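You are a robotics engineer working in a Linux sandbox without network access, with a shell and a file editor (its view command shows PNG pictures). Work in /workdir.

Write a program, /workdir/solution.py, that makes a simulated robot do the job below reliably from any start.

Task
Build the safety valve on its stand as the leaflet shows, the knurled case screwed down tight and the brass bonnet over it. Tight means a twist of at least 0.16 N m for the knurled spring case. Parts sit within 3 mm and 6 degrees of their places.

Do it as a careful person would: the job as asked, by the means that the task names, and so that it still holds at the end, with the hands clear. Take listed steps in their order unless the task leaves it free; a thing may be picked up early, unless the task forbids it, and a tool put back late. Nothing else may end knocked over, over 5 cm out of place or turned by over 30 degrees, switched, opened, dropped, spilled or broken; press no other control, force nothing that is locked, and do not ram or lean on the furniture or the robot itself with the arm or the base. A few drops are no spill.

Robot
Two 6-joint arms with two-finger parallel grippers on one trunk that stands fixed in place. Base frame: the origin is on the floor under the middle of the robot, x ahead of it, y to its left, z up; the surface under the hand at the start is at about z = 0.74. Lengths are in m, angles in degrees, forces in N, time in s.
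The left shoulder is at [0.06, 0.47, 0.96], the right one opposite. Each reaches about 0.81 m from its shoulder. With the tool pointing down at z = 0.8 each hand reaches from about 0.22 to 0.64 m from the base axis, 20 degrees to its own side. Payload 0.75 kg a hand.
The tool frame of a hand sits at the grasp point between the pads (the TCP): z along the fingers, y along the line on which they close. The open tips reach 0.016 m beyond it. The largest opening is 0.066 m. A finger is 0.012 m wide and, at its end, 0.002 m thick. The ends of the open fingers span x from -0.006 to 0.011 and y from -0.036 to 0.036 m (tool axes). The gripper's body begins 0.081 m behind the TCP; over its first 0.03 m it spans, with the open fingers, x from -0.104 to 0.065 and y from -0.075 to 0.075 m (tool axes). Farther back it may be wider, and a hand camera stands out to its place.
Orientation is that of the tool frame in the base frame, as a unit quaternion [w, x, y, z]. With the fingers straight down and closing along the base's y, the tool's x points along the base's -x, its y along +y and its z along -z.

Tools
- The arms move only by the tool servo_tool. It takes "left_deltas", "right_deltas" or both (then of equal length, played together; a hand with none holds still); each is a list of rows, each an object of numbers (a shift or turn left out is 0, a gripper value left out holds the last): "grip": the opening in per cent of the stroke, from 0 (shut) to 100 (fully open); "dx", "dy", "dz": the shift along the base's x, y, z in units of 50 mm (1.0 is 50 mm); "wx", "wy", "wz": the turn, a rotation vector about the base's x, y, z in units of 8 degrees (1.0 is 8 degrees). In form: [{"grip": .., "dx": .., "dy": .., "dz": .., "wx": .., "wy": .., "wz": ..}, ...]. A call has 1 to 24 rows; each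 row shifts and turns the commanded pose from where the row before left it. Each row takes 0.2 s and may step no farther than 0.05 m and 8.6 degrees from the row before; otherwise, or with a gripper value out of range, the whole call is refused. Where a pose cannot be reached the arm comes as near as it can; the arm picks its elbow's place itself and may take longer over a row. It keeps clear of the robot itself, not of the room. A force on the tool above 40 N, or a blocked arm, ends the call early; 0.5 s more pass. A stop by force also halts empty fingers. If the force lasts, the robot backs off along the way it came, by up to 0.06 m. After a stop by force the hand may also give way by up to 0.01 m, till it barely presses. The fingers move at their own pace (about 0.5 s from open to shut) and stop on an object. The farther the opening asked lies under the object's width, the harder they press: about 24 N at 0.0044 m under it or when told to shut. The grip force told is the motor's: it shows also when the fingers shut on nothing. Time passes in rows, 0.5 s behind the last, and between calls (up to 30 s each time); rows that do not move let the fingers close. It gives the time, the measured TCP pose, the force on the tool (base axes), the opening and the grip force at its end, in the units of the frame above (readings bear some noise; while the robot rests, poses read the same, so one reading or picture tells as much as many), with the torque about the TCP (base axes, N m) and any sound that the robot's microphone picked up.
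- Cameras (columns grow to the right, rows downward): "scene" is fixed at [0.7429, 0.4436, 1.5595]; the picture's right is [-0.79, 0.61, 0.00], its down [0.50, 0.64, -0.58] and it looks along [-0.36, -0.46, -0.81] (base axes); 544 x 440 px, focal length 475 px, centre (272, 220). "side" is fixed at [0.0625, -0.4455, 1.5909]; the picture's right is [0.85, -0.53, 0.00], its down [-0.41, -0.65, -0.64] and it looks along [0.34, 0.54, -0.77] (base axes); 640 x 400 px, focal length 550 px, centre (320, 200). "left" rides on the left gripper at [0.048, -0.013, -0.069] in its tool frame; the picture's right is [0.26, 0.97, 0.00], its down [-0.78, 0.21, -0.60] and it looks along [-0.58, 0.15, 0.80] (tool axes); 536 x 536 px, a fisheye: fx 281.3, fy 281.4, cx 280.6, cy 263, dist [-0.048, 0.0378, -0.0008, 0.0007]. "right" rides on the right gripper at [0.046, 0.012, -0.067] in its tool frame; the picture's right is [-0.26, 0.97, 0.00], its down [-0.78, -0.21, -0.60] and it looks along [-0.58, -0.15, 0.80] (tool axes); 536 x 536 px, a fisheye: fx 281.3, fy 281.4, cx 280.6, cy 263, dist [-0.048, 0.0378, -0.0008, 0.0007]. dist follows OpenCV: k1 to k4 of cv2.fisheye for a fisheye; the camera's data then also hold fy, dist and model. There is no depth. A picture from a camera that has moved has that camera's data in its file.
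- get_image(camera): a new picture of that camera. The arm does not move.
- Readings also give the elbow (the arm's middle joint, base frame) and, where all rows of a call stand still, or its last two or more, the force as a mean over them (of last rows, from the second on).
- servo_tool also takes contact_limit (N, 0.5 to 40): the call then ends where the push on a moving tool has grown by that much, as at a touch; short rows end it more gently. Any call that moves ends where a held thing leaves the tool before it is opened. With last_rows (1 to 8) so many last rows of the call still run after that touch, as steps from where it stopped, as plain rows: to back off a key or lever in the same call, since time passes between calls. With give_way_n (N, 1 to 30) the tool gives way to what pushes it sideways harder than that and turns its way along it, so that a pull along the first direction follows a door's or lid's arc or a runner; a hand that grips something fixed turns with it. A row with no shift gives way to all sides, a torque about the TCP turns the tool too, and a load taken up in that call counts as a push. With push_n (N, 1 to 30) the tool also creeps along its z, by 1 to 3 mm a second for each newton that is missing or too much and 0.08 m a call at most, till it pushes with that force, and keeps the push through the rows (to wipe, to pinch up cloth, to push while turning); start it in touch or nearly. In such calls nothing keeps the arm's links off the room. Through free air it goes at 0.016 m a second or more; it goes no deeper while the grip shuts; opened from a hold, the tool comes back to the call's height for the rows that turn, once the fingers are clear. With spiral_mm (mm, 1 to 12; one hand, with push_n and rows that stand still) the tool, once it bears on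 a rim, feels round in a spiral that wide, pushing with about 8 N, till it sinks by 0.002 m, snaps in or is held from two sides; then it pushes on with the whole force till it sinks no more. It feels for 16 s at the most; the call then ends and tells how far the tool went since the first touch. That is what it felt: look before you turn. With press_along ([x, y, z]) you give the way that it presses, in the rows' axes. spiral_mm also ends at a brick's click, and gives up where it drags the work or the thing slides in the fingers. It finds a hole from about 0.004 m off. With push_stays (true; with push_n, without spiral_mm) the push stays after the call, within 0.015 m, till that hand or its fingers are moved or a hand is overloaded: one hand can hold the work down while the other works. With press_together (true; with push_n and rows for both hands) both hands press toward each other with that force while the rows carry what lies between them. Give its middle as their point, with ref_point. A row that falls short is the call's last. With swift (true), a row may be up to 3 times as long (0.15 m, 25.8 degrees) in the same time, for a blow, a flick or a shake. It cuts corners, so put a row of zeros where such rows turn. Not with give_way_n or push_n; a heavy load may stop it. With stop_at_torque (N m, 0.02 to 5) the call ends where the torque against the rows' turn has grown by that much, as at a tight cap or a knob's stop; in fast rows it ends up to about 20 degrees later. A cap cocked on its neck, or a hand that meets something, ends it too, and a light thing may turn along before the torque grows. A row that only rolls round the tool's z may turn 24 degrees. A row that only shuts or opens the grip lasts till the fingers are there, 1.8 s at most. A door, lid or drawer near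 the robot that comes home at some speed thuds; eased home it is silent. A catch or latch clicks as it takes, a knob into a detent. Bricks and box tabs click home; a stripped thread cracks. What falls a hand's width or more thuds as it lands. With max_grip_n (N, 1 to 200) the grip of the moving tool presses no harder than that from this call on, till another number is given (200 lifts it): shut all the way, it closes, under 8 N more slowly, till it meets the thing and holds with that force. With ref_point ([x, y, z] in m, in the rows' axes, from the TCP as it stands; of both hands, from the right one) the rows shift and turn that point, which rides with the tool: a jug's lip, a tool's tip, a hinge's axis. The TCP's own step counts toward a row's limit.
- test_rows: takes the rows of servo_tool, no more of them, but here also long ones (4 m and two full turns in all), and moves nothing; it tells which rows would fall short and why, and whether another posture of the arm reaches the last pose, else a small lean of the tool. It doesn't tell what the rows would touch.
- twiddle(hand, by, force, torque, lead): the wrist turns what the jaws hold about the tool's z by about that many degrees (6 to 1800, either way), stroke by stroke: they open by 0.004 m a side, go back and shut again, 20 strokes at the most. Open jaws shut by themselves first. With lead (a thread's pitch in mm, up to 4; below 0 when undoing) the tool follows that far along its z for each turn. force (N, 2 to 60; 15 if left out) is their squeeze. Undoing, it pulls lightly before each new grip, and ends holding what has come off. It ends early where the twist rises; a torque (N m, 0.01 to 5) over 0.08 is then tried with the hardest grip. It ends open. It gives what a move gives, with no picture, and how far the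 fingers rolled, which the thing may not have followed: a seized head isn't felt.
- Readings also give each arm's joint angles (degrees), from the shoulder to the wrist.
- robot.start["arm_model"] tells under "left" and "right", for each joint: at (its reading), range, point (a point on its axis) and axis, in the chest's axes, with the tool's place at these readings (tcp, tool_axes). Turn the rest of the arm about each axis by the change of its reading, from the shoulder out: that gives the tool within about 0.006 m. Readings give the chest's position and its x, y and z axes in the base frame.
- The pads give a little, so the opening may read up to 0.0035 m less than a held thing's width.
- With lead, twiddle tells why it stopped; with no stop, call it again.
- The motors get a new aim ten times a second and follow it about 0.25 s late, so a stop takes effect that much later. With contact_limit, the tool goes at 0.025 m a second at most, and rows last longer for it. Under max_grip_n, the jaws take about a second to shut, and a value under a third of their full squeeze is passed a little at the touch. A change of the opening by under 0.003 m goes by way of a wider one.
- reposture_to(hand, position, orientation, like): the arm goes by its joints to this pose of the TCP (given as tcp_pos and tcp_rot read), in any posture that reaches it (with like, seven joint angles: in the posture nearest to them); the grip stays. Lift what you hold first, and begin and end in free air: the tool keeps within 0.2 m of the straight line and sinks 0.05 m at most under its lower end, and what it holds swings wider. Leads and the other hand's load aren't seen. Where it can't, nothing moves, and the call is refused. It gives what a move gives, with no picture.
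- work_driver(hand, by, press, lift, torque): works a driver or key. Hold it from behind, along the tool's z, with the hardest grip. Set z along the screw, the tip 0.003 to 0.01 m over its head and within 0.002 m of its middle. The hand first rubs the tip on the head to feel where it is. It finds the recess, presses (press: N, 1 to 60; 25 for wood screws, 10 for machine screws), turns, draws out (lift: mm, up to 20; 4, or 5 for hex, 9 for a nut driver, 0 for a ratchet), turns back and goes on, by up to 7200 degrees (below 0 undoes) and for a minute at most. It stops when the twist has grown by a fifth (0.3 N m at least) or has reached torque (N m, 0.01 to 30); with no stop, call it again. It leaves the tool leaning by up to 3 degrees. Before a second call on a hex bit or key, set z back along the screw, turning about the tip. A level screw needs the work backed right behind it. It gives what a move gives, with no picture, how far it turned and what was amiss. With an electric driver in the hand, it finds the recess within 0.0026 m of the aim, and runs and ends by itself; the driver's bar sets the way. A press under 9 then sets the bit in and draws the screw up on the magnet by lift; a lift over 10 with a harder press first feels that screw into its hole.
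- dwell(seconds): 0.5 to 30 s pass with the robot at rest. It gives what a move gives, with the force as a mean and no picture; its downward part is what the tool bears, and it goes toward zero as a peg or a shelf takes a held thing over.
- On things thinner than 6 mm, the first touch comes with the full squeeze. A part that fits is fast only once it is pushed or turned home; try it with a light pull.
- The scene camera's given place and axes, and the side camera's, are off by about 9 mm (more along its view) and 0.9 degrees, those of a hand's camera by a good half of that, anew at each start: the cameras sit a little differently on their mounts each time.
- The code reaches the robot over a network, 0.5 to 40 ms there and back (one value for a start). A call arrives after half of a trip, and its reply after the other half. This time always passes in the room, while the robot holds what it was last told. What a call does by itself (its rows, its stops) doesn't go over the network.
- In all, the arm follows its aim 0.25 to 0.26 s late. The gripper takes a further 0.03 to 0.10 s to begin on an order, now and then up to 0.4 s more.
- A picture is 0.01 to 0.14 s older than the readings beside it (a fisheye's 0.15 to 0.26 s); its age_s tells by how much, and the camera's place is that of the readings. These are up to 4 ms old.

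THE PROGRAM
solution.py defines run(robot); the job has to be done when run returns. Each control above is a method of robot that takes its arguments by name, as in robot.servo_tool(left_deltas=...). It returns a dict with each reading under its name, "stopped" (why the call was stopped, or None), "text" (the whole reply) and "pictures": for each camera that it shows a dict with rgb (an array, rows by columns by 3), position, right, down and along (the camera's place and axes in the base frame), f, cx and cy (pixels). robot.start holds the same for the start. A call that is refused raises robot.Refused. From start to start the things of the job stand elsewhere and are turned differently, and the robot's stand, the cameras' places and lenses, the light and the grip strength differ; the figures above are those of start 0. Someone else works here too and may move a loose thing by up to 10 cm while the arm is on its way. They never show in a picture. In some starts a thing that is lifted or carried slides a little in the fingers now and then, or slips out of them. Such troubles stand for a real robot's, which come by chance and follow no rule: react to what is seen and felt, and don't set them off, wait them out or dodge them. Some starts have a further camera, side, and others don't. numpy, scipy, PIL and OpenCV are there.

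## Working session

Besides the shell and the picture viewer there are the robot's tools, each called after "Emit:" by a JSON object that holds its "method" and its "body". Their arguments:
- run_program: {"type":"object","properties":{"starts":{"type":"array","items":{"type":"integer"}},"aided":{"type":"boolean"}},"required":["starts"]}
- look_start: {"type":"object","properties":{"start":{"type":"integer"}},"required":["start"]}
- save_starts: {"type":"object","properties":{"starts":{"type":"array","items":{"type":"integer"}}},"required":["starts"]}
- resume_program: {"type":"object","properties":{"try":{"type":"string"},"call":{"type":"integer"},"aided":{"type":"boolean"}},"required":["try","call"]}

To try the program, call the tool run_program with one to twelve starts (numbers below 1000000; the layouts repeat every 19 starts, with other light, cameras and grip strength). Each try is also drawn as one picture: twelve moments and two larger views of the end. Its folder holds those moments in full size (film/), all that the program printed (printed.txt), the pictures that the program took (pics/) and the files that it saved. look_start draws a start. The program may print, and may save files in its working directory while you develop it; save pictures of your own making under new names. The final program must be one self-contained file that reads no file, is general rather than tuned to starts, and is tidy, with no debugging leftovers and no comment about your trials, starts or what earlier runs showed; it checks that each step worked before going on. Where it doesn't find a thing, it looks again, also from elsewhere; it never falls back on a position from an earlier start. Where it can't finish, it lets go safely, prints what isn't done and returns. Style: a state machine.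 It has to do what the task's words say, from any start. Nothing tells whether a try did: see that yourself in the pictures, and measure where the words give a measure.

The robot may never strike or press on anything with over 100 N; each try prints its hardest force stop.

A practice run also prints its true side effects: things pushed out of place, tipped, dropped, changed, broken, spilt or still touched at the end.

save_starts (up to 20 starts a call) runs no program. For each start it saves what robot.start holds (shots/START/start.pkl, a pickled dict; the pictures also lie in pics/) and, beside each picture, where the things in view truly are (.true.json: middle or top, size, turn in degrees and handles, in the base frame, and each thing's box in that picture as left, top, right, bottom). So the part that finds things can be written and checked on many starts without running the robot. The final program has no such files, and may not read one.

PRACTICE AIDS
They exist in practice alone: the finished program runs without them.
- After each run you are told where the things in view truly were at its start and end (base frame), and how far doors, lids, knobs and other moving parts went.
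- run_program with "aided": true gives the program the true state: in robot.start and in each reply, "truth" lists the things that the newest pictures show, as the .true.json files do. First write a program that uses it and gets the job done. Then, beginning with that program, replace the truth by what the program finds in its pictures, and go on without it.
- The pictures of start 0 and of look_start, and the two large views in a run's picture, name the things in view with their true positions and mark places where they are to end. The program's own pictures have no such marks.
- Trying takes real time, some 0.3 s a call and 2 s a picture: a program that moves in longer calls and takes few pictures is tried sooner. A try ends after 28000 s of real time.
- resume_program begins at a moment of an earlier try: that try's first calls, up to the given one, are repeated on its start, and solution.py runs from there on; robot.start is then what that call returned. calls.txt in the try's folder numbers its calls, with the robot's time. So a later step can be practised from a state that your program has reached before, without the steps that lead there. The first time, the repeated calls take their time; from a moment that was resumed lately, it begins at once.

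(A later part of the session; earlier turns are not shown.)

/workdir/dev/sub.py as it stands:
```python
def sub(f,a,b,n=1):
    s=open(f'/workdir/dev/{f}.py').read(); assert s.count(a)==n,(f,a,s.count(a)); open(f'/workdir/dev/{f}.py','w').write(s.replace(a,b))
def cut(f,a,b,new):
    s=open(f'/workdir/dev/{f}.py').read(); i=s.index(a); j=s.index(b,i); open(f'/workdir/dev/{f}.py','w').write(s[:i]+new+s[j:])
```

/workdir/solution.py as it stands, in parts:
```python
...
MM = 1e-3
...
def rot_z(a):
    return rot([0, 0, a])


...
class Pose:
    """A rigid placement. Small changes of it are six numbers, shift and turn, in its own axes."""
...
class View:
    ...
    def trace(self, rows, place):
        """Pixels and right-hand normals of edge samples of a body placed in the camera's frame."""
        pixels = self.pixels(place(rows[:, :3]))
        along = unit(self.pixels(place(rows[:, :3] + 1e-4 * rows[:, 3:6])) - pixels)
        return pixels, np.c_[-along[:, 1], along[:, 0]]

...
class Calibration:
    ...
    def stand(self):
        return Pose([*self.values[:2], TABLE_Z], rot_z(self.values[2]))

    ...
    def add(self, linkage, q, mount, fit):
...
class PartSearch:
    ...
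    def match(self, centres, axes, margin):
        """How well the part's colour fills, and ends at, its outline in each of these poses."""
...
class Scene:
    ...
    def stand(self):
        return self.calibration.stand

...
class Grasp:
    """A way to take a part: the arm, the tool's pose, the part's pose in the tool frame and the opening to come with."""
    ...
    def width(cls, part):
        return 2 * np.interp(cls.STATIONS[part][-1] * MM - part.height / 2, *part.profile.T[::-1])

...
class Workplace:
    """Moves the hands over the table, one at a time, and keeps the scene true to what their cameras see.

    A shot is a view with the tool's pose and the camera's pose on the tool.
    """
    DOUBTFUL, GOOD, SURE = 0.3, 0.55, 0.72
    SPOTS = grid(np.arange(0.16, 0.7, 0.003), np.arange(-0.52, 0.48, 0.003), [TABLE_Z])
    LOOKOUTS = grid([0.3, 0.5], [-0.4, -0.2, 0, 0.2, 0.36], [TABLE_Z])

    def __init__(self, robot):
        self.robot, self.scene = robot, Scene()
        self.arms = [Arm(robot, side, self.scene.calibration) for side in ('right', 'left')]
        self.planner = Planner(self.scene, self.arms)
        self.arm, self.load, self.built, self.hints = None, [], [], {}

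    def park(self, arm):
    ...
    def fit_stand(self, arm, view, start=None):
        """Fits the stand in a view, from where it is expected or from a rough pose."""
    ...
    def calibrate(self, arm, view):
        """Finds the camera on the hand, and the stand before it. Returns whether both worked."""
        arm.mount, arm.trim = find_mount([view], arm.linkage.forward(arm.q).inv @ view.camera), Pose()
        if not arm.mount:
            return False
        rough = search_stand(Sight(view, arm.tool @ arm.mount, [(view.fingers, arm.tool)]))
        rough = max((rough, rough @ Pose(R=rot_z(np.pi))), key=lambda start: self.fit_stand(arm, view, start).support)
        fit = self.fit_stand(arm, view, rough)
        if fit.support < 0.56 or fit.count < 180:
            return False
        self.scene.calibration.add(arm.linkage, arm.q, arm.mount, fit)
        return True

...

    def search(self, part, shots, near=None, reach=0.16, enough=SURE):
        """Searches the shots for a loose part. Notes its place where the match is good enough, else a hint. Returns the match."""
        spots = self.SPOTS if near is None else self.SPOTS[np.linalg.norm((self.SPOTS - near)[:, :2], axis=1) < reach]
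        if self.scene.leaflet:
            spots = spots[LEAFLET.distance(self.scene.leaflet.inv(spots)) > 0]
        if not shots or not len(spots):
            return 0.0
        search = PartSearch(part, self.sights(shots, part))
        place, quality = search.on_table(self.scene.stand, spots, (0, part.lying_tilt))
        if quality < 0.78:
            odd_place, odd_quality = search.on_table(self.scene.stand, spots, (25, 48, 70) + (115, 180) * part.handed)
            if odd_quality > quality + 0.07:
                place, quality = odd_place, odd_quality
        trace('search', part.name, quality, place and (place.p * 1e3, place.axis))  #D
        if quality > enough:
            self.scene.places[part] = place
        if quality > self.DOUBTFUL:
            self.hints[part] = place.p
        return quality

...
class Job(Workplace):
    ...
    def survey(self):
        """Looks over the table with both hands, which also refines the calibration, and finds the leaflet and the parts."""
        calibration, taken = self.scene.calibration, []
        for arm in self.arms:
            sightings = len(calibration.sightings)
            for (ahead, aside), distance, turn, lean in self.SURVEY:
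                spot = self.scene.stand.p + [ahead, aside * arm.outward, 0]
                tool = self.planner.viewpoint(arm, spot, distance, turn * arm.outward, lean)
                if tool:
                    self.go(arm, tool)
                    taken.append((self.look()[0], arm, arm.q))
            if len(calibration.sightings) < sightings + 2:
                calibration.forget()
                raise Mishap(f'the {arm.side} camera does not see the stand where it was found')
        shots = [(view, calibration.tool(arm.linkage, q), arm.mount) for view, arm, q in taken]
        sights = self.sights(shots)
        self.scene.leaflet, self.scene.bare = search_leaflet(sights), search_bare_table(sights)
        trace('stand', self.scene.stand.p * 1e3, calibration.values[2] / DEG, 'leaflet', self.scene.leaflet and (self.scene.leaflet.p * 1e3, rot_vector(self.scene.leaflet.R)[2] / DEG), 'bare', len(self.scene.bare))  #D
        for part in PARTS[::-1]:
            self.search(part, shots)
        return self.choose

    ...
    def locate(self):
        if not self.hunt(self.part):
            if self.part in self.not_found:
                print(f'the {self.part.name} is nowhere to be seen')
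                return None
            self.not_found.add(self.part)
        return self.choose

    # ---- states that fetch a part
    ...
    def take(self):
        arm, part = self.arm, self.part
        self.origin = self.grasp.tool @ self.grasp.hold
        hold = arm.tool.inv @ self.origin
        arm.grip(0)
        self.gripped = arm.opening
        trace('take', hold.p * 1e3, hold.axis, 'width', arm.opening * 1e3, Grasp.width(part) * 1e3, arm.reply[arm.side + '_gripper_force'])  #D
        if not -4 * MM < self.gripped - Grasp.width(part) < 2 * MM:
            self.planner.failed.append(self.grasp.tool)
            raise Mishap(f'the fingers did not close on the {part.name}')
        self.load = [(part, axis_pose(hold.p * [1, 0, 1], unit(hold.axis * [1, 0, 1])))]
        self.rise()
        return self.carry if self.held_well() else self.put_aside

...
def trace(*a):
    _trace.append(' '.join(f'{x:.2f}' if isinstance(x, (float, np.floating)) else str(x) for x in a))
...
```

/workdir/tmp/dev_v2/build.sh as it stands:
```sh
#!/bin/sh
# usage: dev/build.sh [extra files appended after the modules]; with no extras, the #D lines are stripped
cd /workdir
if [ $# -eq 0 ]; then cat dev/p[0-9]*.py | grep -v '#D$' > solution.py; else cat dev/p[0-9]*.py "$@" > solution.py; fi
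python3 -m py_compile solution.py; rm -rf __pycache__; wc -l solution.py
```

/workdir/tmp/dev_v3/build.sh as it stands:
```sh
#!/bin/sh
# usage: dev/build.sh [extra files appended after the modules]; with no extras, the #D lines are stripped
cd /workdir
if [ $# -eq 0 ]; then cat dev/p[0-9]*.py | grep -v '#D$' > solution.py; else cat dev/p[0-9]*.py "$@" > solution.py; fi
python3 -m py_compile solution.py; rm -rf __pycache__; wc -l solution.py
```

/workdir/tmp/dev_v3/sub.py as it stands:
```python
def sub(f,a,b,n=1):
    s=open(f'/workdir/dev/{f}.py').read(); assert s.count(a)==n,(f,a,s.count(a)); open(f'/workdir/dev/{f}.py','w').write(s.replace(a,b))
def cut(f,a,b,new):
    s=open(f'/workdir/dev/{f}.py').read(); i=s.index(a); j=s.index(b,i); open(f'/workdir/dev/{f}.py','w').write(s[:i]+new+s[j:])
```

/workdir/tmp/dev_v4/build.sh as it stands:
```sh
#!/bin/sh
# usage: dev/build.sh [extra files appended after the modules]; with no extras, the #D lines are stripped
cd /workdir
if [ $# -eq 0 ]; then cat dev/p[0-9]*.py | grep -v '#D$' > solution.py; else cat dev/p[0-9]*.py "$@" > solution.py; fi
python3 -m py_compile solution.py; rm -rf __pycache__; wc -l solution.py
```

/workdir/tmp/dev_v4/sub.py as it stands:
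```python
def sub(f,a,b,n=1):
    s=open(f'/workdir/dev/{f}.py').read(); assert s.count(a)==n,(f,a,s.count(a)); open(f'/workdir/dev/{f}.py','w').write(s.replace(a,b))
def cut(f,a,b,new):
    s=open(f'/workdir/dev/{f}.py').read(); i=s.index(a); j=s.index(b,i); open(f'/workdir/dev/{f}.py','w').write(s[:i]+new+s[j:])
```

View /workdir/tmp/c.png

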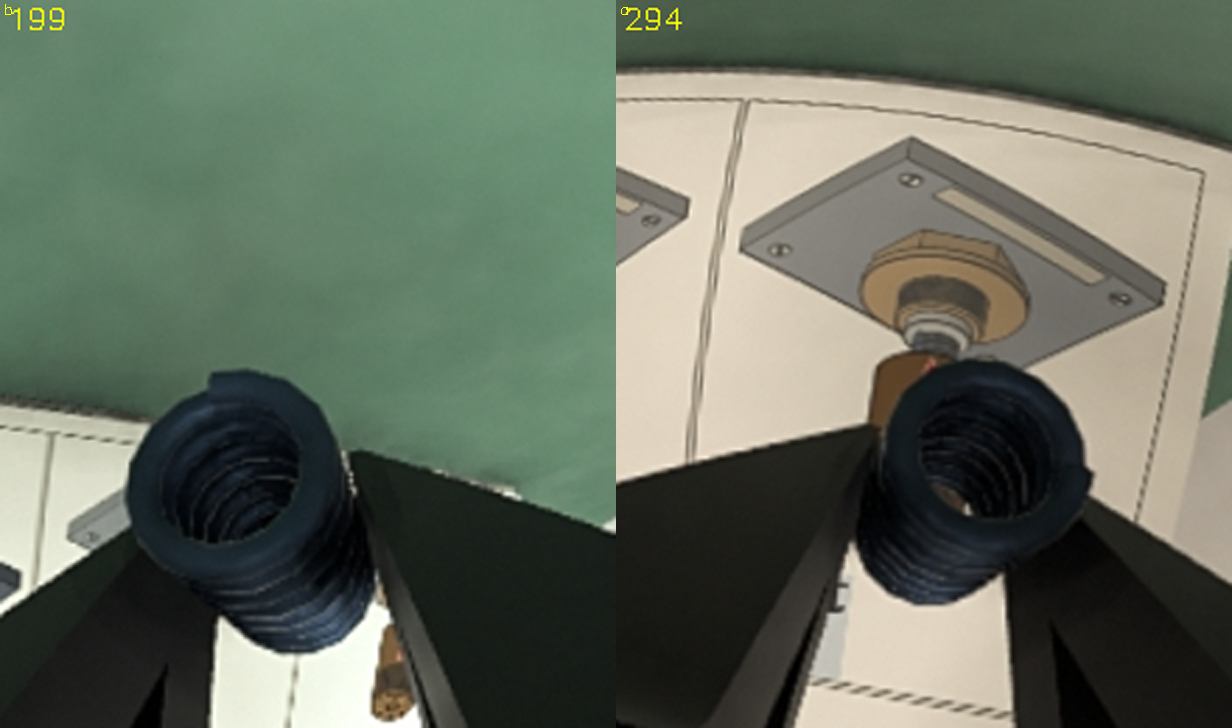

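```bash
cd /workdir; cat dev/p5_find.py; cat dev/p3_view.py
```

```text
# ---------------------------------------------------------------- searching

def spread_on_table(points, placements):
    """Points of a body, for each placement (x, y, turn) of it on the table."""
    x, y, turn = placements.T[..., None]
    cos, sin = np.cos(turn), np.sin(turn)
    return np.stack([x + cos * points[:, 0] - sin * points[:, 1], y + sin * points[:, 0] + cos * points[:, 1],
                     TABLE_Z + points[:, 2] + 0 * x], -1)


def search_stand(sight):
    """The stand's rough pose: a bronze flange on a grey plate, with the label and the rack to tell its turn."""
    def border(x0, x1, y0, y1, z):
        return np.vstack([line((*a, z), (*b, z), spacing=20)[:, :3] for a, b in rectangle(x0, x1, y0, y1)])

    def agreement(patches, placements):
        probes = [sight.probe(canvas, spread_on_table(points, placements)) for canvas, points in patches]
        return sum((value + 0.3 * (1 - clear)).mean(1) for value, clear, _ in probes)

    bronze, grey, green = (sight.canvas(sight.view.likeness(colour)) for colour in (BRONZE, GREY, GREEN))
    round_patches = [(bronze, circle(25, 23, count=12)[:, :3]), (grey, circle(41, 10, count=12)[:, :3]),
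                     (green, circle(86, 0, count=12)[:, :3])]
    places = grid(np.arange(0.2, 0.62, 0.004), np.arange(-0.4, 0.4, 0.004), [0])
    places = places[np.argsort(-agreement(round_patches, places))[:120]]
    places = (places[:, None] + grid([0], [0], np.arange(-180, 180, 2.5) * DEG)).reshape(-1, 3)
    x, y, turn = places[agreement(round_patches + [
        (grey, border(-44, 44, -56, 56, 10)), (green, border(-55, 55, -67, 67, 4)),
        (bronze, border(-105, 65, 133, 187, 14)), (green, border(-118, 78, 120, 200, 6)),
        (sight.canvas(sight.view.whiteness() / 2), line((-40, -35, 10), (-40, 35, 10), spacing=8)[:, :3])], places).argmax()]
    return Pose([x, y, TABLE_Z], rot_z(turn))


def search_leaflet(sights):
    """The leaflet's pose from its white lower edge and sides, or None."""
    across = np.linspace(-0.195, 0.195, 12)[:, None] * [0, 1, 0]
    up = np.linspace(0.02, 0.2, 4)[:, None] * LEAFLET.SLOPE
    inside = np.vstack([across + 0.008 * LEAFLET.SLOPE, up + [0, 0.2, 0], up - [0, 0.2, 0]])
    outside = np.vstack([across - [0.008, 0, 0], up + [0, 0.225, 0], up - [0, 0.225, 0]])
    places = grid(np.arange(0.42, 0.8, 0.008), np.arange(-0.4, 0.41, 0.02), np.arange(-24, 25, 3) * DEG)
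    inside, outside = spread_on_table(inside, places), spread_on_table(outside, places)
    score = 0
    for sight in sights:
        white = sight.probe(sight.canvas(sight.view.whiteness()), inside)[0]
        score = score + (white * sight.probe(sight.canvas(sight.view.likeness(GREEN)), outside)[0]).sum(1)
    x, y, turn = places[score.argmax()]
    return Pose([x, y, TABLE_Z], rot_z(turn)) if score.max() > 6 else None


def search_bare_table(sights):
    """Places before the robot where the table was seen to be bare all round."""
    spots = grid(np.arange(0.24, 0.5, 0.015), np.arange(-0.33, 0.33, 0.015), [TABLE_Z])
    points = spots[:, None] + np.vstack([circle(radius, 0, count=8)[:, :3] for radius in (18, 42)])
    green = np.max([sight.probe(sight.canvas(sight.view.likeness(GREEN)), points)[0] for sight in sights], 0)
    return spots[(green > 0.5).all(1)]


class PartSearch:
    """Looks for one part in a set of sights, by its colour and its outline."""

    def __init__(self, part, sights):
        self.part, self.sights = part, sights
        self.canvases = [sight.canvas(sight.view.likeness(part.colour)) for sight in sights]

    def colour_at(self, points):
        probes = np.array([sight.probe(canvas, points[:, None]) for sight, canvas in zip(self.sights, self.canvases)])
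        value, clear, _ = probes[..., 0].sum(0)
        return value / (clear + 0.3)

    def match(self, centres, axes, margin):
        """How well the part's colour fills, and ends at, its outline in each of these poses."""
        total = weights = 0
        for sight, canvas in zip(self.sights, self.canvases):
            toward = sight.camera.p - centres
            side = unit(np.cross(axes, toward))
            frames = np.stack([np.cross(side, axes), side, axes], 1)
            elevation = np.arcsin(np.clip((unit(toward) * axes).sum(1), -1, 1))
            points, normals = np.moveaxis(self.part.stencils[np.round(elevation / (10 * DEG)).astype(int) + 9] @ frames[:, None], 1, 0)
            inner, clear_in, light_in = sight.probe(canvas, centres[:, None] + points - margin * normals)
            outer, clear_out, light_out = sight.probe(canvas, centres[:, None] + points + margin * normals)
            weight = clear_in * clear_out * np.minimum(0.25 / np.linalg.norm(toward, axis=1, keepdims=True), 1) ** 2
            step = np.maximum(1 - outer, 0.8 * np.tanh(np.abs(light_in - light_out) / 0.35))
            total, weights = total + (weight * inner * (0.2 + 0.8 * step)).sum(1), weights + weight.sum(1)
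        return total / (weights + 4)

    def quality(self, fit):
        """From 0 to 1: how sure it is that the fitted outline is that of the part."""
        fill = self.match(fit.place.p[None], fit.place.axis[None], 2 * MM)[0]
        return fit.support * min(1, fill / 0.5) * min(1, fit.count / 30)

    def candidates(self, centres, axes, count):
        """The best few of these poses, each unlike the ones before."""
        score = np.concatenate([self.match(centres[i:i + 4000], axes[i:i + 4000], 2.8 * MM) for i in range(0, len(centres), 4000)])
        for _ in range(count):
            best = score.argmax()
            if score[best] < 0.15:
                return
            yield axis_pose(centres[best], axes[best])
            score[(np.linalg.norm(centres - centres[best], axis=1) < 0.5 * self.part.radius + 0.004) & (axes @ axes[best] > 0.9)] = 0

    def best(self, fits):
        """The pose and the quality of the best of these fits."""
        return max(((fit.place, self.quality(fit)) for fit in fits), key=lambda pair: pair[1], default=(None, 0.0))

    def on_table(self, stand, spots, tilts):
        """The part's likeliest pose at rest over one of the spots, at one of the tilts, and its quality."""
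        floors = BENCH.floor(stand.inv(spots))
        spots = np.vstack([spots, (spots + UP * floors[:, None])[floors > 0]])
        centres, axes = [], []
        for tilt in np.array(tilts) * DEG:
            middles = spots + UP * self.part.rest_height(tilt)
            likeness = self.colour_at(middles)
            if self.part is COLLAR:
                likeness = np.mean([self.colour_at(middles + ring[:3]) for ring in circle(8, 0, count=4)], 0)
            middles = middles[np.argsort(-likeness)[:min(2500, (likeness > 0.35).sum())]]
            turns = np.arange(0, 360 if tilt != np.pi / 2 or self.part.handed else 180, 360 if np.sin(tilt) < 0.1 else self.part.turn_step)
            for turn in turns * DEG:
                centres.append(middles)
                axes.append(np.tile(rot_z(turn) @ rot_y(tilt) @ UP, (len(middles), 1)))
        centres, axes = np.vstack(centres), np.vstack(axes)
        free = ~self.sunk(stand, centres, axes, 4 * MM)
        if not free.any():
            return None, 0.0
        fits = [self.at_rest(stand, place) for place in self.candidates(centres[free], axes[free], 5)]
        if self.part is BONNET:
            fits += [self.at_rest(stand, axis_pose(fit.place.p, -fit.place.axis)) for fit in fits if abs(fit.place.axis[2]) < 0.7]
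        return self.best(fit for fit in fits if not self.sunk(stand, fit.place.p[None], fit.place.axis[None], 2.5 * MM)[0])

    def sunk(self, stand, centres, axes, depth):
        """Whether the part, in each of these poses, would reach deeper than this into the stand or the rack."""
        along = np.linspace(-0.4, 0.4, 5) * self.part.height
        core = np.minimum(np.interp(along, *self.part.profile.T[::-1]), self.part.height / 2 - np.abs(along))
        points = stand.inv(centres[:, None] + along[:, None] * axes[:, None])
        return (BENCH.distance(points) < core - depth).any(1) | (np.hypot(*stand.inv(centres).T[:2]) < 0.02)

    def at_rest(self, stand, place, reaches=(5, 4, 3, 2, 2)):
        """Fits the part near a pose. Standing or lying flat, it is held to the surface beneath."""
        tilt, floor = angle_between(place.axis, UP), TABLE_Z + BENCH.floor(stand.inv(place.p))
        flat = min((0, self.part.lying_tilt * DEG, np.pi), key=lambda t: abs(t - tilt))
        if abs(flat - tilt) > 6 * DEG or abs(place.p[2] - floor - self.part.rest_height(flat)) > 3 * MM:
            return Fit(self.part, self.sights, place, stiffness(3 * MM, 8 * DEG), reaches)
        turn = np.arctan2(place.axis[1], place.axis[0])
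        rest = Pose([*place.p[:2], floor + self.part.rest_height(flat)], rot_z(turn) @ rot_y(flat))
        to_world = Pose(R=rest.R).adjoint()
        free = stiffness(np.array([5, 5, 0.25]) * MM, np.array([0.15, 0.15, 10]) * DEG)
        return Fit(self.part, self.sights, rest, to_world.T @ free @ to_world, reaches)

    def in_hand(self, tool, hold):
        """The part's likeliest pose in the tool frame, and its quality.

        It is taken to lie as before, unless a pose in which it has slid or swung matches clearly better.
        """
        along, across, swing = grid(np.arange(-0.5, 0.55, 2 * MM / self.part.height) * self.part.height,
                                    np.arange(-6, 10, 3) * MM, np.arange(-60, 61, 6) * DEG).T
        swing = swing + np.arctan2(hold.axis[0], hold.axis[2])
        axes = np.c_[np.sin(swing), 0 * swing, np.cos(swing)]
        centres = Fingers.PAD + along[:, None] * axes + across[:, None] * np.cross(axes, [0, 1, 0])
        options = [(*self.between_pads(tool, hold, 1.0), 0.15)]
        for place in self.candidates(tool(centres), axes @ tool.R.T, 3):
            found, quality = self.between_pads(tool, tool.inv @ place, 2.5)
            options.append((found, quality, -0.25 * angle_between(found.axis, hold.axis)))
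        return max(options, key=lambda option: option[1] + option[2])[:2]

    def between_pads(self, tool, hold, doubt):
        to_pad = hold.shifted(-Fingers.PAD).adjoint()
        free = stiffness(np.array([0.8 * doubt, 0.4, 1.5 * doubt]) * MM, np.array([0.7, doubt, 0.7]) * DEG)
        fit = Fit(self.part, self.sights, tool @ hold, to_pad.T @ free @ to_pad)
        return tool.inv @ fit.place, self.quality(fit)

    def on_valve(self, seat):
        """The part's likeliest pose on the valve's axis, from its seat up, and the share of its outline that is there."""
        prior = stiffness(np.array([0.7, 0.7, 3]) * MM, 2.5 * DEG)
        rises = np.arange(0, TABLE_Z + 0.1 + self.part.height / 2 - seat.p[2], 3 * MM)
        fits = [Fit(self.part, self.sights, seat.shifted(rise * UP), prior, (4, 3, 2, 2)) for rise in rises]
        fit = max(fits, key=lambda fit: fit.support * min(1, fit.count / 30) - (fit.place.p - seat.p)[2])
        return fit.place, fit.support * min(1, fit.count / 30)

# ---------------------------------------------------------------- pictures

TABLE_COLOUR = np.array([0.33, 0.46, 0.37], np.float32)
GREEN, SLATE, WOOD = (-0.31, -0.2, 0.055, 0.05), (-0.03, -0.03, 0.055, 0.05), (0.11, -0.33, 0.045, 0.08)
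GREY, BRONZE = (-0.03, -0.04, 0.09, 0.09), (0.12, -0.36, 0.12, 0.14)


class View:
    """A hand camera's picture, white-balanced on the table, and where it was taken from."""

    def __init__(self, picture, opening):
        image = picture['rgb'].astype(np.float32) / 255
        coarse = cv2.blur(image, (5, 5))[::4, ::4].reshape(-1, 3)
        green = (coarse[:, 1] > 1.12 * coarse[:, 0]) & (coarse[:, 1] > 1.03 * coarse[:, 2]) & (coarse[:, 1] > 0.15)
        self.image = image * (TABLE_COLOUR / np.median(coarse[green], 0) if green.sum() > 200 else 1)
        self.focal = np.array([picture['f'], picture['fy']])
        self.centre = np.array([picture['cx'], picture['cy']])
        self.lens = np.r_[1, picture['dist']][::-1]
        axes = np.array([picture['right'], picture['down'], picture['along']]).T
        self.camera = Pose(picture['position'], Rotation.from_matrix(axes).as_matrix())
        self.fingers = Fingers(opening)

    @cached_property
    def logs(self):
        return np.log(cv2.GaussianBlur(self.image, (0, 0), 0.8) + 0.03)

    def likeness(self, colour):
        """How like a colour each pixel is, rather than like a background that differs from it, from 0 to 1.

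        A colour is given by the logarithms of red and of blue over green, and their spreads.
        """
        def nearness(c):
            return np.exp(-((red - c[0]) / c[2]) ** 2 / 2 - ((blue - c[1]) / c[3]) ** 2 / 2)

        red, blue = self.logs[..., 0] - self.logs[..., 1], self.logs[..., 2] - self.logs[..., 1]
        rivals = sum(2 * nearness(c) for c in (GREEN, SLATE, WOOD) if np.hypot(c[0] - colour[0], c[1] - colour[1]) > 0.15)
        glare = 0.6 * self.whiteness() if colour[0] > -0.2 else 0
        return np.maximum(nearness(colour) / (nearness(colour) + rivals + 0.1), glare)

    def whiteness(self):
        return np.clip((self.image.mean(-1) - 0.62) / 0.15, 0, 1)

    def pixels(self, points):
        """Where points given in the camera's frame fall in the picture."""
        off_axis = np.maximum(np.hypot(points[..., 0], points[..., 1]), 1e-9)
        angle = np.arctan2(off_axis, points[..., 2])
        return points[..., :2] * (angle * np.polyval(self.lens, angle ** 2) / off_axis)[..., None] * self.focal + self.centre

    def rays(self, pixels):
        flat = (pixels - self.centre) / self.focal
        angle = bent = np.maximum(np.linalg.norm(flat, axis=-1), 1e-9)
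        for _ in range(6):
            angle = bent / np.polyval(self.lens, angle ** 2)
        return np.concatenate([flat * (np.sin(angle) / bent)[..., None], np.cos(angle)[..., None]], -1)

    def shows(self, pixels, margin=6):
        size = np.array(self.image.shape[1::-1])
        return ((pixels > margin) & (pixels < size - 1 - margin)).all(-1) \
            & (np.linalg.norm(pixels - self.centre, axis=-1) < 1.07 * self.focal[0] - margin)

    def sample(self, pixels, image=None):
        pixels = pixels.astype(np.float32)
        return cv2.remap(self.image if image is None else image, pixels[..., 0], pixels[..., 1], cv2.INTER_LINEAR)

    def trace(self, rows, place):
        """Pixels and right-hand normals of edge samples of a body placed in the camera's frame."""
        pixels = self.pixels(place(rows[:, :3]))
        along = unit(self.pixels(place(rows[:, :3] + 1e-4 * rows[:, 3:6])) - pixels)
        return pixels, np.c_[-along[:, 1], along[:, 0]]

    def edges(self, pixels, normals, cues, reach):
        """The offset along each normal to the likeliest edge within reach, and its contrast."""
        steps = np.arange(-reach - 1.5, reach + 1.6, 0.5)
        spots = pixels[:, None] + steps[:, None] * normals[:, None]
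        beside = normals[:, None, ::-1] * [1, -1]
        profile = sum(self.sample(spots + k * beside) for k in (-1, 0, 1)) / 3
        slope = (profile[:, 4:] + profile[:, 3:-1] - profile[:, 1:-3] - profile[:, :-4]) / 2
        light = profile[:, 3:-3].mean(-1) + 0.1
        signed = np.maximum(np.einsum('nsc,nc->ns', slope, cues), 0)
        size = np.where(cues.any(1)[:, None], signed, np.linalg.norm(slope, axis=-1))
        before, here, after = size[:, :-2], size[:, 1:-1], size[:, 2:]
        peak = (here >= before) & (here > after)
        offset = steps[3:-3] + peak * 0.25 * (before - after) / np.minimum(before - 2 * here + after, -1e-9)
        contrast = peak * here / light
        best = np.argmax(np.sqrt(contrast) * np.exp(-(offset / reach) ** 2), 1)
        return offset[np.arange(len(best)), best], contrast[np.arange(len(best)), best]


class Sight:
    """A view with its camera's pose in some frame, and the solids (each with its pose there) that may be in the way."""

    def __init__(self, view, camera, blockers=()):
        self.view, self.camera, self.to_camera = view, camera, camera.inv
        self.blockers = [(solid, place.inv @ camera) for solid, place in blockers]

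    def sees(self, points):
        """Which points, given in the camera's frame, are in the picture and not hidden."""
        seen = self.view.shows(self.view.pixels(points))
        for solid, camera in self.blockers:
            if seen.any():
                seen[seen] = ~solid.hides(camera(points[seen]), camera.p, solid.FRINGE)
        return seen

    def canvas(self, shade):
        """A map over the picture, made ready for probe: further layers tell where the sight is clear, and the light."""
        return np.dstack([shade * self.clear, self.clear, self.view.logs.mean(-1)]).astype(np.float32)

    @cached_property
    def clear(self):
        """Where the sight is clear down to just above the plate and the rack."""
        height, width = self.view.image.shape[:2]
        pixels = np.stack(np.meshgrid(np.arange(1.5, width, 4), np.arange(1.5, height, 4)), -1)
        rays = self.view.rays(pixels.reshape(-1, 2))
        depth = max(self.camera.p[2] - TABLE_Z - 0.016, 0.05) / np.maximum(-rays @ self.camera.R[2], 0.05)
        clear = self.sees(rays * np.maximum(depth, 0.11)[:, None]).reshape(pixels.shape[:2])
        return cv2.resize(clear.astype(np.float32), (width, height))

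    def probe(self, canvas, points):
        """The layers' values at rows of points in the sight's frame."""
        pixels = self.view.pixels(self.to_camera(points))
        values = np.concatenate([self.view.sample(pixels[i:i + 30000], canvas) for i in range(0, len(pixels), 30000)])
        return np.moveaxis(values, -1, 0)

    def measure(self, body, place, reach):
        """Rows of: the distance to the edge found (pixels), its trust, and the outline's slopes by the body's pose."""
        place = self.to_camera @ place
        rows = body.outline(place.inv.p)
        rows = rows[self.sees(place(rows[:, :3]))]
        if not len(rows):
            return np.zeros((0, 8))
        pixels, normals = self.view.trace(rows, place)
        offset, contrast = self.view.edges(pixels, normals, rows[:, 6:], reach)
        moved = [self.view.pixels(place(rows[:, :3] + 1e-5 * e)) - pixels for e in np.eye(3)]
        by_shift = np.einsum('knd,nd->nk', np.array(moved), normals) / 1e-5
        return np.c_[offset, np.clip((contrast - 0.02) / 0.06, 0, 1), by_shift, np.cross(rows[:, :3], by_shift)]


class Fit:
    """A body's outline aligned with the edges in one or more sights.

    place is the body's pose in the sights' frame, info what the pictures tell about it, count the
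    number of edge samples in sight and support the share of them that lie on an edge.
    """
    EDGE_NOISE = 0.8

    def __init__(self, body, sights, expected, prior, reaches=(8, 6, 4, 3, 2, 2), start=None):
        self.place, self.info, self.count, self.support = start or expected, np.zeros((6, 6)), 0, 0.0
        for reach in reaches:
            rows = np.vstack([sight.measure(body, self.place, reach) for sight in sights])
            offset, trust, slopes = rows[:, 0], rows[:, 1], rows[:, 2:]
            self.count = len(rows)
            if self.count < 12:
                self.support = 0.0
                return
            pull, change = expected.change_to(self.place), np.zeros(6)
            for scale in np.geomspace(reach, max(0.6, reach / 4), 4):
                weight = trust / (1 + ((offset - slopes @ change) / scale) ** 2) ** 2 / self.EDGE_NOISE ** 2
                self.info = slopes.T * weight @ slopes
                change = np.linalg.solve(self.info + prior, slopes.T @ (weight * offset) - prior @ pull)
            self.place = self.place.changed(change)
            self.support = float(np.mean(trust * np.exp(-(offset - slopes @ change) ** 2 / 2)))


def find_mount(views, nominal):
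    """The camera's true pose in the tool frame, from where the fingers stand in its pictures."""
    shifts = grid(*[np.arange(-12, 12.1, 1.5)] * 2, np.arange(-30, 31, 2.5)) * MM
    score = 0
    for view in views:
        rows = view.fingers.outline(None)[::2]
        normals = view.trace(rows, nominal.inv)[1]
        pixels = view.pixels(nominal.inv(rows[:, :3]) - shifts[:, None])
        light = np.clip((view.image[..., 1] - 0.12) / 0.15, 0, 1)
        score = score + (view.sample(pixels + 4 * normals, light) - view.sample(pixels - 4 * normals, light)).mean(1)
    place = nominal.changed(np.r_[shifts[score.argmax()], 0, 0, 0]).inv
    to_camera = place.adjoint()
    prior = to_camera.T @ stiffness(0.01, 0.15 * DEG) @ to_camera
    fits = [Fit(view.fingers, [Sight(view, Pose())], place, prior) for view in views]
    fits = [fit for fit in fits if fit.support > 0.5]
    if not fits:
        return None
    pull = sum((fit.info + prior) @ place.change_to(fit.place) for fit in fits)
    return place.changed(np.linalg.solve(sum(fit.info for fit in fits) + prior, pull)).inv
```

```bash
cd /workdir; cat > tmp/e.py <<'EOF'
exec(open('/workdir/dev/sub.py').read())
sub('p8_look',"np.arange(-0.52, 0.48, 0.003)","np.arange(-0.74, 0.5, 0.003)")
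sub('p8_look',"[-0.4, -0.2, 0, 0.2, 0.36]","[-0.6, -0.4, -0.2, 0, 0.2, 0.36]")
sub('p8_look',"        self.arm, self.load, self.built, self.hints = None, [], [], {}\n","        self.arm, self.load, self.built, self.hints, self.empty_grasps = None, [], [], {}, []\n")
sub('p8_look','''        rough = max((rough, rough @ Pose(R=rot_z(np.pi))), key=lambda start: self.fit_stand(arm, view, start).support)
        fit = self.fit_stand(arm, view, rough)
''','''        starts = rough, rough @ Pose(R=rot_z(np.pi))
        evidence = [fit.count * (fit.support - 0.5) for fit in (self.fit_stand(arm, view, start) for start in starts)]
        fit = self.fit_stand(arm, view, starts[np.argmax(evidence)])
''')
cut('p8_look',"    def search(self, part, shots, near=None","        if self.scene.leaflet:",'''    def search(self, part, shots, near, reach=0.16, enough=SURE):
        """Searches the shots for a loose part. Notes its place where the match is good enough, else a hint. Returns the match.

        Spots where the fingers have twice shut on nothing are left out.
        """
        spots = self.SPOTS[np.linalg.norm((self.SPOTS - near)[:, :2], axis=1) < reach]
        spots = spots[(np.linalg.norm(spots[:, None, :2] - np.reshape(self.empty_grasps, (-1, 2)), axis=-1) < 0.015).sum(1) < 2]
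''')
sub('p9_job',"            self.search(part, shots)\n","            self.search(part, shots, self.scene.stand.p, 0.45)\n")
sub('p9_job','''            self.not_found.add(self.part)
''','''            self.not_found.add(self.part)
            self.empty_grasps = []
''')
sub('p9_job','''        if not -4 * MM < self.gripped - Grasp.width(part) < 2 * MM:
''','''        if not -4 * MM < self.gripped - Grasp.width(part) < 2 * MM:
            self.empty_grasps += [self.origin.p[:2]] * (self.gripped < 2 * MM)
''')
EOF
python3 tmp/e.py; grep -n "self.search(" dev/p*.py; dev/build.sh; cp solution.py tmp/final_v5.py; cp -r dev tmp/dev_v5; grep -c "trace(" solution.py; grep -n "trace(" solution.py
```

```text
dev/p8_look.py:149:                self.search(other, shots, spot)
dev/p8_look.py:150:            if self.DOUBTFUL < self.search(part, shots, spot) <= self.SURE:
dev/p8_look.py:151:                self.search(part, self.look_round(self.hints[part], 0.1), self.hints[part], 0.03, self.GOOD)
dev/p9_job.py:76:            self.search(part, shots, self.scene.stand.p, 0.45)
1800 solution.py
3
411:    def trace(self, rows, place):
477:        pixels, normals = self.view.trace(rows, place)
516:        normals = view.trace(rows, nominal.inv)[1]
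```

```bash
cd /workdir; sed -i 's/def trace(self, rows, place)/def project(self, rows, place)/; s/view\.trace(/view.project(/' dev/p3_view.py; dev/build.sh; cp solution.py tmp/final_v5.py; rm -rf tmp/dev_v5; cp -r dev tmp/dev_v5; grep -c "trace" solution.py
```

```text
1800 solution.py
0
```

Emit:
{"method": "run_program", "body": {"starts": [38,39,40,41,42,43,44,45,46,47,48,49]}}

```text
start 38: the program ran to its end; ended at 485 s after 306 calls; force stops 0; side effects: none; picture: runs/024_start38/film.png
truly, at the start (base frame, m): valve spindle middle [0.304, 0.101, 0.776], turned 124.0 degrees; valve spring middle [0.43, -0.001, 0.755], turned 18.0 degrees; spring collar middle [0.372, -0.002, 0.744], turned -132.0 degrees; brass bonnet middle [0.536, -0.124, 0.778], turned -58.0 degrees; knurled spring case middle [0.316, -0.146, 0.77], turned 35.0 degrees; steam whistle middle [0.625, -0.565, 0.754], turned -82.0 degrees
truly, at the end (base frame, m): valve spindle middle [0.455, 0.075, 0.8], turned 135.0 degrees; valve spring middle [0.455, 0.075, 0.796], turned 31.0 degrees; spring collar middle [0.455, 0.074, 0.816], turned -103.0 degrees; brass bonnet middle [0.455, 0.076, 0.802], turned -2.0 degrees; knurled spring case middle [0.455, 0.075, 0.795], turned 32.0 degrees; steam whistle middle [0.625, -0.565, 0.754], turned -82.0 degrees; card box left front ear middle [0.541, -0.713, 0.741], turned to 0.0 degrees (shut 90.0, open 0.0)
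truly, parts that move: card box left front ear turns from 90 (shut) to 0 (open) degrees: 0 at the start, 0 to 0 on the way, 0 at the end
The valve is built; the case holds 0.25 N m.

start 39: the program ran to its end; ended at 478 s after 291 calls; force stops 0; side effects: none; picture: runs/024_start39/film.png
truly, at the start (base frame, m): valve spindle middle [0.285, 0.102, 0.776], turned 5.0 degrees; valve spring middle [0.508, 0.036, 0.755], turned 53.0 degrees; spring collar middle [0.485, 0.221, 0.744], turned 4.0 degrees; brass bonnet middle [0.292, -0.021, 0.778], turned -102.0 degrees; knurled spring case middle [0.475, -0.08, 0.77], turned -65.0 degrees; safety valve leaflet middle [0.648, 0.167, 0.873], turned -95.0 degrees
truly, at the end (base frame, m): valve spindle middle [0.405, 0.125, 0.8], turned 32.0 degrees; valve spring middle [0.405, 0.125, 0.796], turned 61.0 degrees; spring collar middle [0.405, 0.126, 0.816], turned -7.0 degrees; brass bonnet middle [0.405, 0.126, 0.802], turned -89.0 degrees; knurled spring case middle [0.405, 0.125, 0.795], turned -20.0 degrees; steam whistle middle [0.575, -0.515, 0.754], turned -82.0 degrees; card box left front ear middle [0.491, -0.663, 0.741], turned to 0.0 degrees (shut 90.0, open 0.0); card box left inner wall middle [0.575, -0.608, 0.741], turned to 0.0 degrees (shut 90.0, open 0.0); card box left wall top middle [0.575, -0.635, 0.741], turned to 0.0 degrees (shut 90.0, open 0.0); card box left outer wall middle [0.575, -0.662, 0.741], turned to 0.0 degrees (shut 90.0, open 0.0)
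truly, parts that move: card box left front ear turns from 90 (shut) to 0 (open) degrees: 0 at the start, 0 to 0 on the way, 0 at the end; card box left inner wall turns from 90 (shut) to 0 (open) degrees: 0 at the start, 0 to 0 on the way, 0 at the end; card box left wall top turns from 90 (shut) to 0 (open) degrees: 0 at the start, 0 to 0 on the way, 0 at the end; card box left outer wall turns from 90 (shut) to 0 (open) degrees: 0 at the start, 0 to 0 on the way, 0 at the end
The valve is built; the case holds 0.25 N m.

start 40: the program ran to its end; ended at 540 s after 338 calls; force stops 0; side effects: none; picture: runs/024_start40/film.png
truly, at the start (base frame, m): valve spindle middle [0.356, -0.128, 0.776], turned -156.0 degrees; valve spring middle [0.491, -0.042, 0.755], turned -53.0 degrees; spring collar middle [0.485, 0.242, 0.744], turned 150.0 degrees; brass bonnet middle [0.48, -0.132, 0.778], turned -129.0 degrees; knurled spring case middle [0.502, 0.011, 0.77], turned 95.0 degrees; safety valve leaflet middle [0.71, 0.056, 0.873], turned -97.0 degrees
truly, at the end (base frame, m): valve spindle middle [0.355, 0.025, 0.8], turned -153.0 degrees; valve spring middle [0.355, 0.024, 0.796], turned -38.0 degrees; spring collar middle [0.355, 0.025, 0.816], turned 123.0 degrees; brass bonnet middle [0.355, 0.026, 0.802], turned -114.0 degrees; knurled spring case middle [0.355, 0.025, 0.795], turned 81.0 degrees; steam whistle middle [0.525, -0.615, 0.754], turned -82.0 degrees; card box left inner wall middle [0.525, -0.708, 0.741], turned to 0.0 degrees (shut 90.0, open 0.0); card box left front ear middle [0.441, -0.763, 0.741], turned to 0.0 degrees (shut 90.0, open 0.0)
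truly, parts that move: card box left inner wall turns from 90 (shut) to 0 (open) degrees: 0 at the start, 0 to 0 on the way, 0 at the end; card box left front ear turns from 90 (shut) to 0 (open) degrees: 0 at the start, 0 to 0 on the way, 0 at the end; card box left wall top turns from 90 (shut) to 0 (open) degrees: 0 at the start, 0 to 0 on the way, 0 at the end
take: the left arm was stopped: stopped in row 10 (left hand): the held thing left the tool; the commanded pose is now the measured one
The valve is built; the case holds 0.27 N m.

start 41: the program ran to its end; ended at 470 s after 302 calls; force stops 0; side effects: none; picture: runs/024_start41/film.png
truly, at the start (base frame, m): valve spindle middle [0.501, 0.002, 0.776], turned -112.0 degrees; valve spring middle [0.365, 0.185, 0.755], turned -62.0 degrees; spring collar middle [0.553, 0.153, 0.744], turned -95.0 degrees; brass bonnet middle [0.34, 0.069, 0.778], turned -140.0 degrees; knurled spring case middle [0.294, -0.125, 0.77], turned 47.0 degrees
truly, at the end (base frame, m): valve spindle middle [0.455, 0.075, 0.8], turned -103.0 degrees; valve spring middle [0.455, 0.074, 0.796], turned 9.0 degrees; spring collar middle [0.456, 0.075, 0.816], turned -109.0 degrees; brass bonnet middle [0.455, 0.075, 0.802], turned -125.0 degrees; knurled spring case middle [0.455, 0.075, 0.795], turned 74.0 degrees; steam whistle middle [0.625, -0.565, 0.754], turned -82.0 degrees; card box left front ear middle [0.541, -0.713, 0.741], turned to 0.0 degrees (shut 90.0, open 0.0)
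truly, parts that move: card box left front ear turns from 90 (shut) to 0 (open) degrees: 0 at the start, 0 to 0 on the way, 0 at the end
The valve is built; the case holds 0.25 N m.

start 42: the program ran to its end; ended at 596 s after 382 calls; force stops 0; side effects: none; picture: runs/024_start42/film.png
truly, at the start (base frame, m): valve spindle middle [0.457, -0.135, 0.776], turned -100.0 degrees; valve spring middle [0.38, -0.066, 0.748], turned -179.0 degrees; spring collar middle [0.479, 0.264, 0.744], turned -70.0 degrees; brass bonnet middle [0.285, -0.029, 0.778], turned 83.0 degrees; knurled spring case middle [0.499, -0.017, 0.77], turned -62.0 degrees
truly, at the end (base frame, m): valve spindle middle [0.405, 0.025, 0.8], turned -82.0 degrees; valve spring middle [0.405, 0.024, 0.796], turned -8.0 degrees; spring collar middle [0.405, 0.025, 0.816], turned -98.0 degrees; brass bonnet middle [0.404, 0.024, 0.802], turned 96.0 degrees; knurled spring case middle [0.405, 0.025, 0.795], turned -67.0 degrees; steam whistle middle [0.575, -0.615, 0.754], turned -82.0 degrees
approach: the spring is not where it was
insert: the spring case did not go home
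The valve is built; the case holds 0.25 N m.

start 43: the program ran to its end; ended at 831 s after 505 calls; force stops 0; side effects: none; picture: runs/024_start43/film.png
truly, at the start (base frame, m): valve spindle middle [0.534, 0.104, 0.776], turned -70.0 degrees; valve spring middle [0.424, -0.023, 0.765], turned 126.0 degrees; spring collar middle [0.313, 0.11, 0.744], turned -164.0 degrees; brass bonnet middle [0.42, -0.132, 0.778], turned 168.0 degrees; knurled spring case middle [0.546, -0.051, 0.77], turned 114.0 degrees; safety valve leaflet middle [0.704, -0.102, 0.873], turned -90.0 degrees
truly, at the end (base frame, m): valve spindle middle [0.405, 0.025, 0.8], turned -119.0 degrees; valve spring middle [0.405, 0.025, 0.796], turned 100.0 degrees; spring collar middle [0.405, 0.025, 0.816], turned -160.0 degrees; brass bonnet middle [0.405, 0.025, 0.802], turned -178.0 degrees; knurled spring case middle [0.405, 0.025, 0.795], turned 157.0 degrees; steam whistle middle [0.575, -0.615, 0.754], turned -82.0 degrees
carry: the left arm was stopped: stopped in row 6 (left hand): the held thing left the tool; the commanded pose is now the measured one
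inspect: the spindle is not on the valve
insert: the spindle did not go home
approach: the spring case is not where it was
The valve is built; the case holds 0.26 N m.

start 44: the program ran to its end; ended at 1255 s after 711 calls; force stops 0; side effects: none; picture: runs/024_start44/film.png
truly, at the start (base frame, m): valve spindle middle [0.263, -0.119, 0.776], turned -167.0 degrees; valve spring middle [0.341, 0.141, 0.755], turned -130.0 degrees; spring collar middle [0.437, 0.079, 0.758], turned -135.0 degrees; brass bonnet middle [0.54, -0.148, 0.778], turned 154.0 degrees; knurled spring case middle [0.456, -0.174, 0.77], turned -68.0 degrees; safety valve leaflet middle [0.747, -0.085, 0.873], turned -96.0 degrees
truly, at the end (base frame, m): valve spindle middle [0.225, 0.019, 0.05], turned -100.0 degrees; valve spring middle [0.341, 0.141, 0.755], turned -130.0 degrees; spring collar middle [0.437, 0.079, 0.758], turned -135.0 degrees; brass bonnet middle [0.54, -0.148, 0.778], turned 154.0 degrees; knurled spring case middle [0.456, -0.174, 0.77], turned -68.0 degrees
truly, parts that move: card box left inner wall turns from 90 (shut) to 0 (open) degrees: 0 at the start, 0 to 0 on the way, 0 at the end; card box left front ear turns from 90 (shut) to 0 (open) degrees: 0 at the start, 0 to 0 on the way, 0 at the end; card box left outer wall turns from 90 (shut) to 0 (open) degrees: 0 at the start, 0 to 0 on the way, 0 at the end; card box left wall top turns from 90 (shut) to 0 (open) degrees: 0 at the start, 0 to 0 on the way, 0 at the end; card box left back ear turns from 90 (shut) to 0 (open) degrees: 0 at the start, 0 to 0 on the way, 0 at the end; card box front wall turns from 90 (shut) to 0 (open) degrees: 0 at the start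, 0 to 0 on the way, 0 at the end; card box back wall turns from 90 (shut) to 0 (open) degrees: -0 at the start, -0 to -0 on the way, -0 at the end
approach: the spindle is not where it was
take: the right arm was stopped: stopped in row 10 (right hand): the held thing left the tool; the commanded pose is now the measured one
the spindle is nowhere to be seen
Not done: the spindle is not fitted; the spring is not fitted; the collar is not fitted; the spring case is not fitted; the bonnet is not fitted; the spring case is not tight

start 45: the program ran to its end; ended at 495 s after 309 calls; force stops 0; side effects: none; picture: runs/024_start45/film.png
truly, at the start (base frame, m): valve spindle middle [0.357, 0.11, 0.776], turned 43.0 degrees; valve spring middle [0.564, 0.125, 0.755], turned -3.0 degrees; spring collar middle [0.301, 0.181, 0.744], turned -155.0 degrees; brass bonnet middle [0.576, -0.104, 0.778], turned 64.0 degrees; knurled spring case middle [0.442, -0.069, 0.77], turned 111.0 degrees; safety valve leaflet middle [0.732, 0.059, 0.873], turned -91.0 degrees
truly, at the end (base frame, m): valve spindle middle [0.455, 0.075, 0.8], turned 53.0 degrees; valve spring middle [0.455, 0.074, 0.796], turned -6.0 degrees; spring collar middle [0.456, 0.075, 0.816], turned -168.0 degrees; brass bonnet middle [0.456, 0.075, 0.802], turned 88.0 degrees; knurled spring case middle [0.455, 0.075, 0.795], turned 133.0 degrees; steam whistle middle [0.625, -0.565, 0.754], turned -82.0 degrees
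truly, parts that move: card box left front ear turns from 90 (shut) to 0 (open) degrees: 0 at the start, 0 to 0 on the way, 0 at the end
The valve is built; the case holds 0.24 N m.

start 46: the program ran to its end; ended at 976 s after 600 calls; force stops 0; side effects: none; picture: runs/024_start46/film.png
truly, at the start (base frame, m): valve spindle middle [0.31, -0.182, 0.776], turned 18.0 degrees; valve spring middle [0.305, 0.138, 0.755], turned 5.0 degrees; spring collar middle [0.325, 0.18, 0.744], turned 84.0 degrees; brass bonnet middle [0.515, -0.032, 0.778], turned 94.0 degrees; knurled spring case middle [0.473, -0.192, 0.77], turned 166.0 degrees; safety valve leaflet middle [0.726, -0.154, 0.873], turned -102.0 degrees
truly, at the end (base frame, m): valve spindle middle [0.405, -0.075, 0.8], turned 20.0 degrees; valve spring middle [0.404, -0.075, 0.796], turned 41.0 degrees; spring collar middle [0.405, -0.075, 0.816], turned 152.0 degrees; brass bonnet middle [0.515, -0.032, 0.778], turned 94.0 degrees; knurled spring case middle [0.404, -0.072, 0.809], turned 160.0 degrees
truly, parts that move: card box left inner wall turns from 90 (shut) to 0 (open) degrees: 0 at the start, 0 to 0 on the way, 0 at the end; card box left front ear turns from 90 (shut) to 0 (open) degrees: 0 at the start, 0 to 0 on the way, 0 at the end; card box left wall top turns from 90 (shut) to 0 (open) degrees: 0 at the start, 0 to 0 on the way, 0 at the end; card box left outer wall turns from 90 (shut) to 0 (open) degrees: 0 at the start, 0 to 0 on the way, 0 at the end; card box left back ear turns from 90 (shut) to 0 (open) degrees: 0 at the start, 0 to 0 on the way, 0 at the end; card box front wall turns from 90 (shut) to 0 (open) degrees: 0 at the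 start, 0 to 0 on the way, 0 at the end; card box back wall turns from 90 (shut) to 0 (open) degrees: -0 at the start, -0 to -0 on the way, -0 at the end
approach: the collar is not where it was
carry: the right arm was stopped: stopped in row 9 (right hand): the held thing left the tool; the commanded pose is now the measured one
inspect: the spring case is not on the valve
approach: the spring case is not where it was
the spring case is nowhere to be seen
Not done: the spring case is not fitted; the bonnet is not fitted; the spring case is not tight

start 47: the program ran to its end; ended at 545 s after 330 calls; force stops 0; side effects: none; picture: runs/024_start47/film.png
truly, at the start (base frame, m): valve spindle middle [0.253, 0.062, 0.776], turned -161.0 degrees; valve spring middle [0.338, 0.006, 0.755], turned -29.0 degrees; spring collar middle [0.489, 0.031, 0.744], turned 3.0 degrees; brass bonnet middle [0.43, -0.26, 0.778], turned -18.0 degrees; knurled spring case middle [0.514, -0.033, 0.77], turned 104.0 degrees; safety valve leaflet middle [0.756, -0.153, 0.873], turned -80.0 degrees
truly, at the end (base frame, m): valve spindle middle [0.405, -0.075, 0.8], turned 144.0 degrees; valve spring middle [0.405, -0.076, 0.796], turned -47.0 degrees; spring collar middle [0.406, -0.076, 0.816], turned -10.0 degrees; brass bonnet middle [0.404, -0.074, 0.802], turned 0.0 degrees; knurled spring case middle [0.405, -0.075, 0.795], turned 111.0 degrees
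The valve is built; the case holds 0.27 N m.

start 48: the program ran to its end; ended at 489 s after 300 calls; force stops 0; side effects: none; picture: runs/024_start48/film.png
truly, at the start (base frame, m): valve spindle middle [0.549, 0.041, 0.776], turned -126.0 degrees; valve spring middle [0.368, -0.139, 0.755], turned 158.0 degrees; spring collar middle [0.515, 0.14, 0.744], turned 35.0 degrees; brass bonnet middle [0.485, -0.146, 0.778], turned 7.0 degrees; knurled spring case middle [0.365, -0.221, 0.77], turned 146.0 degrees; safety valve leaflet middle [0.711, -0.031, 0.873], turned -90.0 degrees
truly, at the end (base frame, m): valve spindle middle [0.405, -0.025, 0.8], turned -155.0 degrees; valve spring middle [0.404, -0.024, 0.796], turned 160.0 degrees; spring collar middle [0.405, -0.024, 0.816], turned 12.0 degrees; brass bonnet middle [0.405, -0.025, 0.802], turned 15.0 degrees; knurled spring case middle [0.405, -0.025, 0.795], turned -153.0 degrees; steam whistle middle [0.575, -0.665, 0.754], turned -82.0 degrees
approach: the spring case is not where it was
The valve is built; the case holds 0.24 N m.

start 49: the program ran to its end; ended at 529 s after 321 calls; force stops 0; side effects: none; picture: runs/024_start49/film.png
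truly, at the start (base frame, m): valve spindle middle [0.409, -0.166, 0.776], turned 33.0 degrees; valve spring middle [0.286, -0.027, 0.755], turned -154.0 degrees; spring collar middle [0.503, 0.187, 0.744], turned 124.0 degrees; brass bonnet middle [0.517, -0.177, 0.778], turned -143.0 degrees; knurled spring case middle [0.49, -0.015, 0.77], turned -40.0 degrees; safety valve leaflet middle [0.71, 0.021, 0.873], turned -88.0 degrees
truly, at the end (base frame, m): valve spindle middle [0.355, -0.025, 0.8], turned 52.0 degrees; valve spring middle [0.356, -0.024, 0.796], turned -162.0 degrees; spring collar middle [0.356, -0.025, 0.816], turned 90.0 degrees; brass bonnet middle [0.355, -0.026, 0.802], turned -107.0 degrees; knurled spring case middle [0.355, -0.025, 0.795], turned -23.0 degrees; steam whistle middle [0.525, -0.665, 0.754], turned -82.0 degrees
approach: the spring is not where it was
The valve is built; the case holds 0.27 N m.
```

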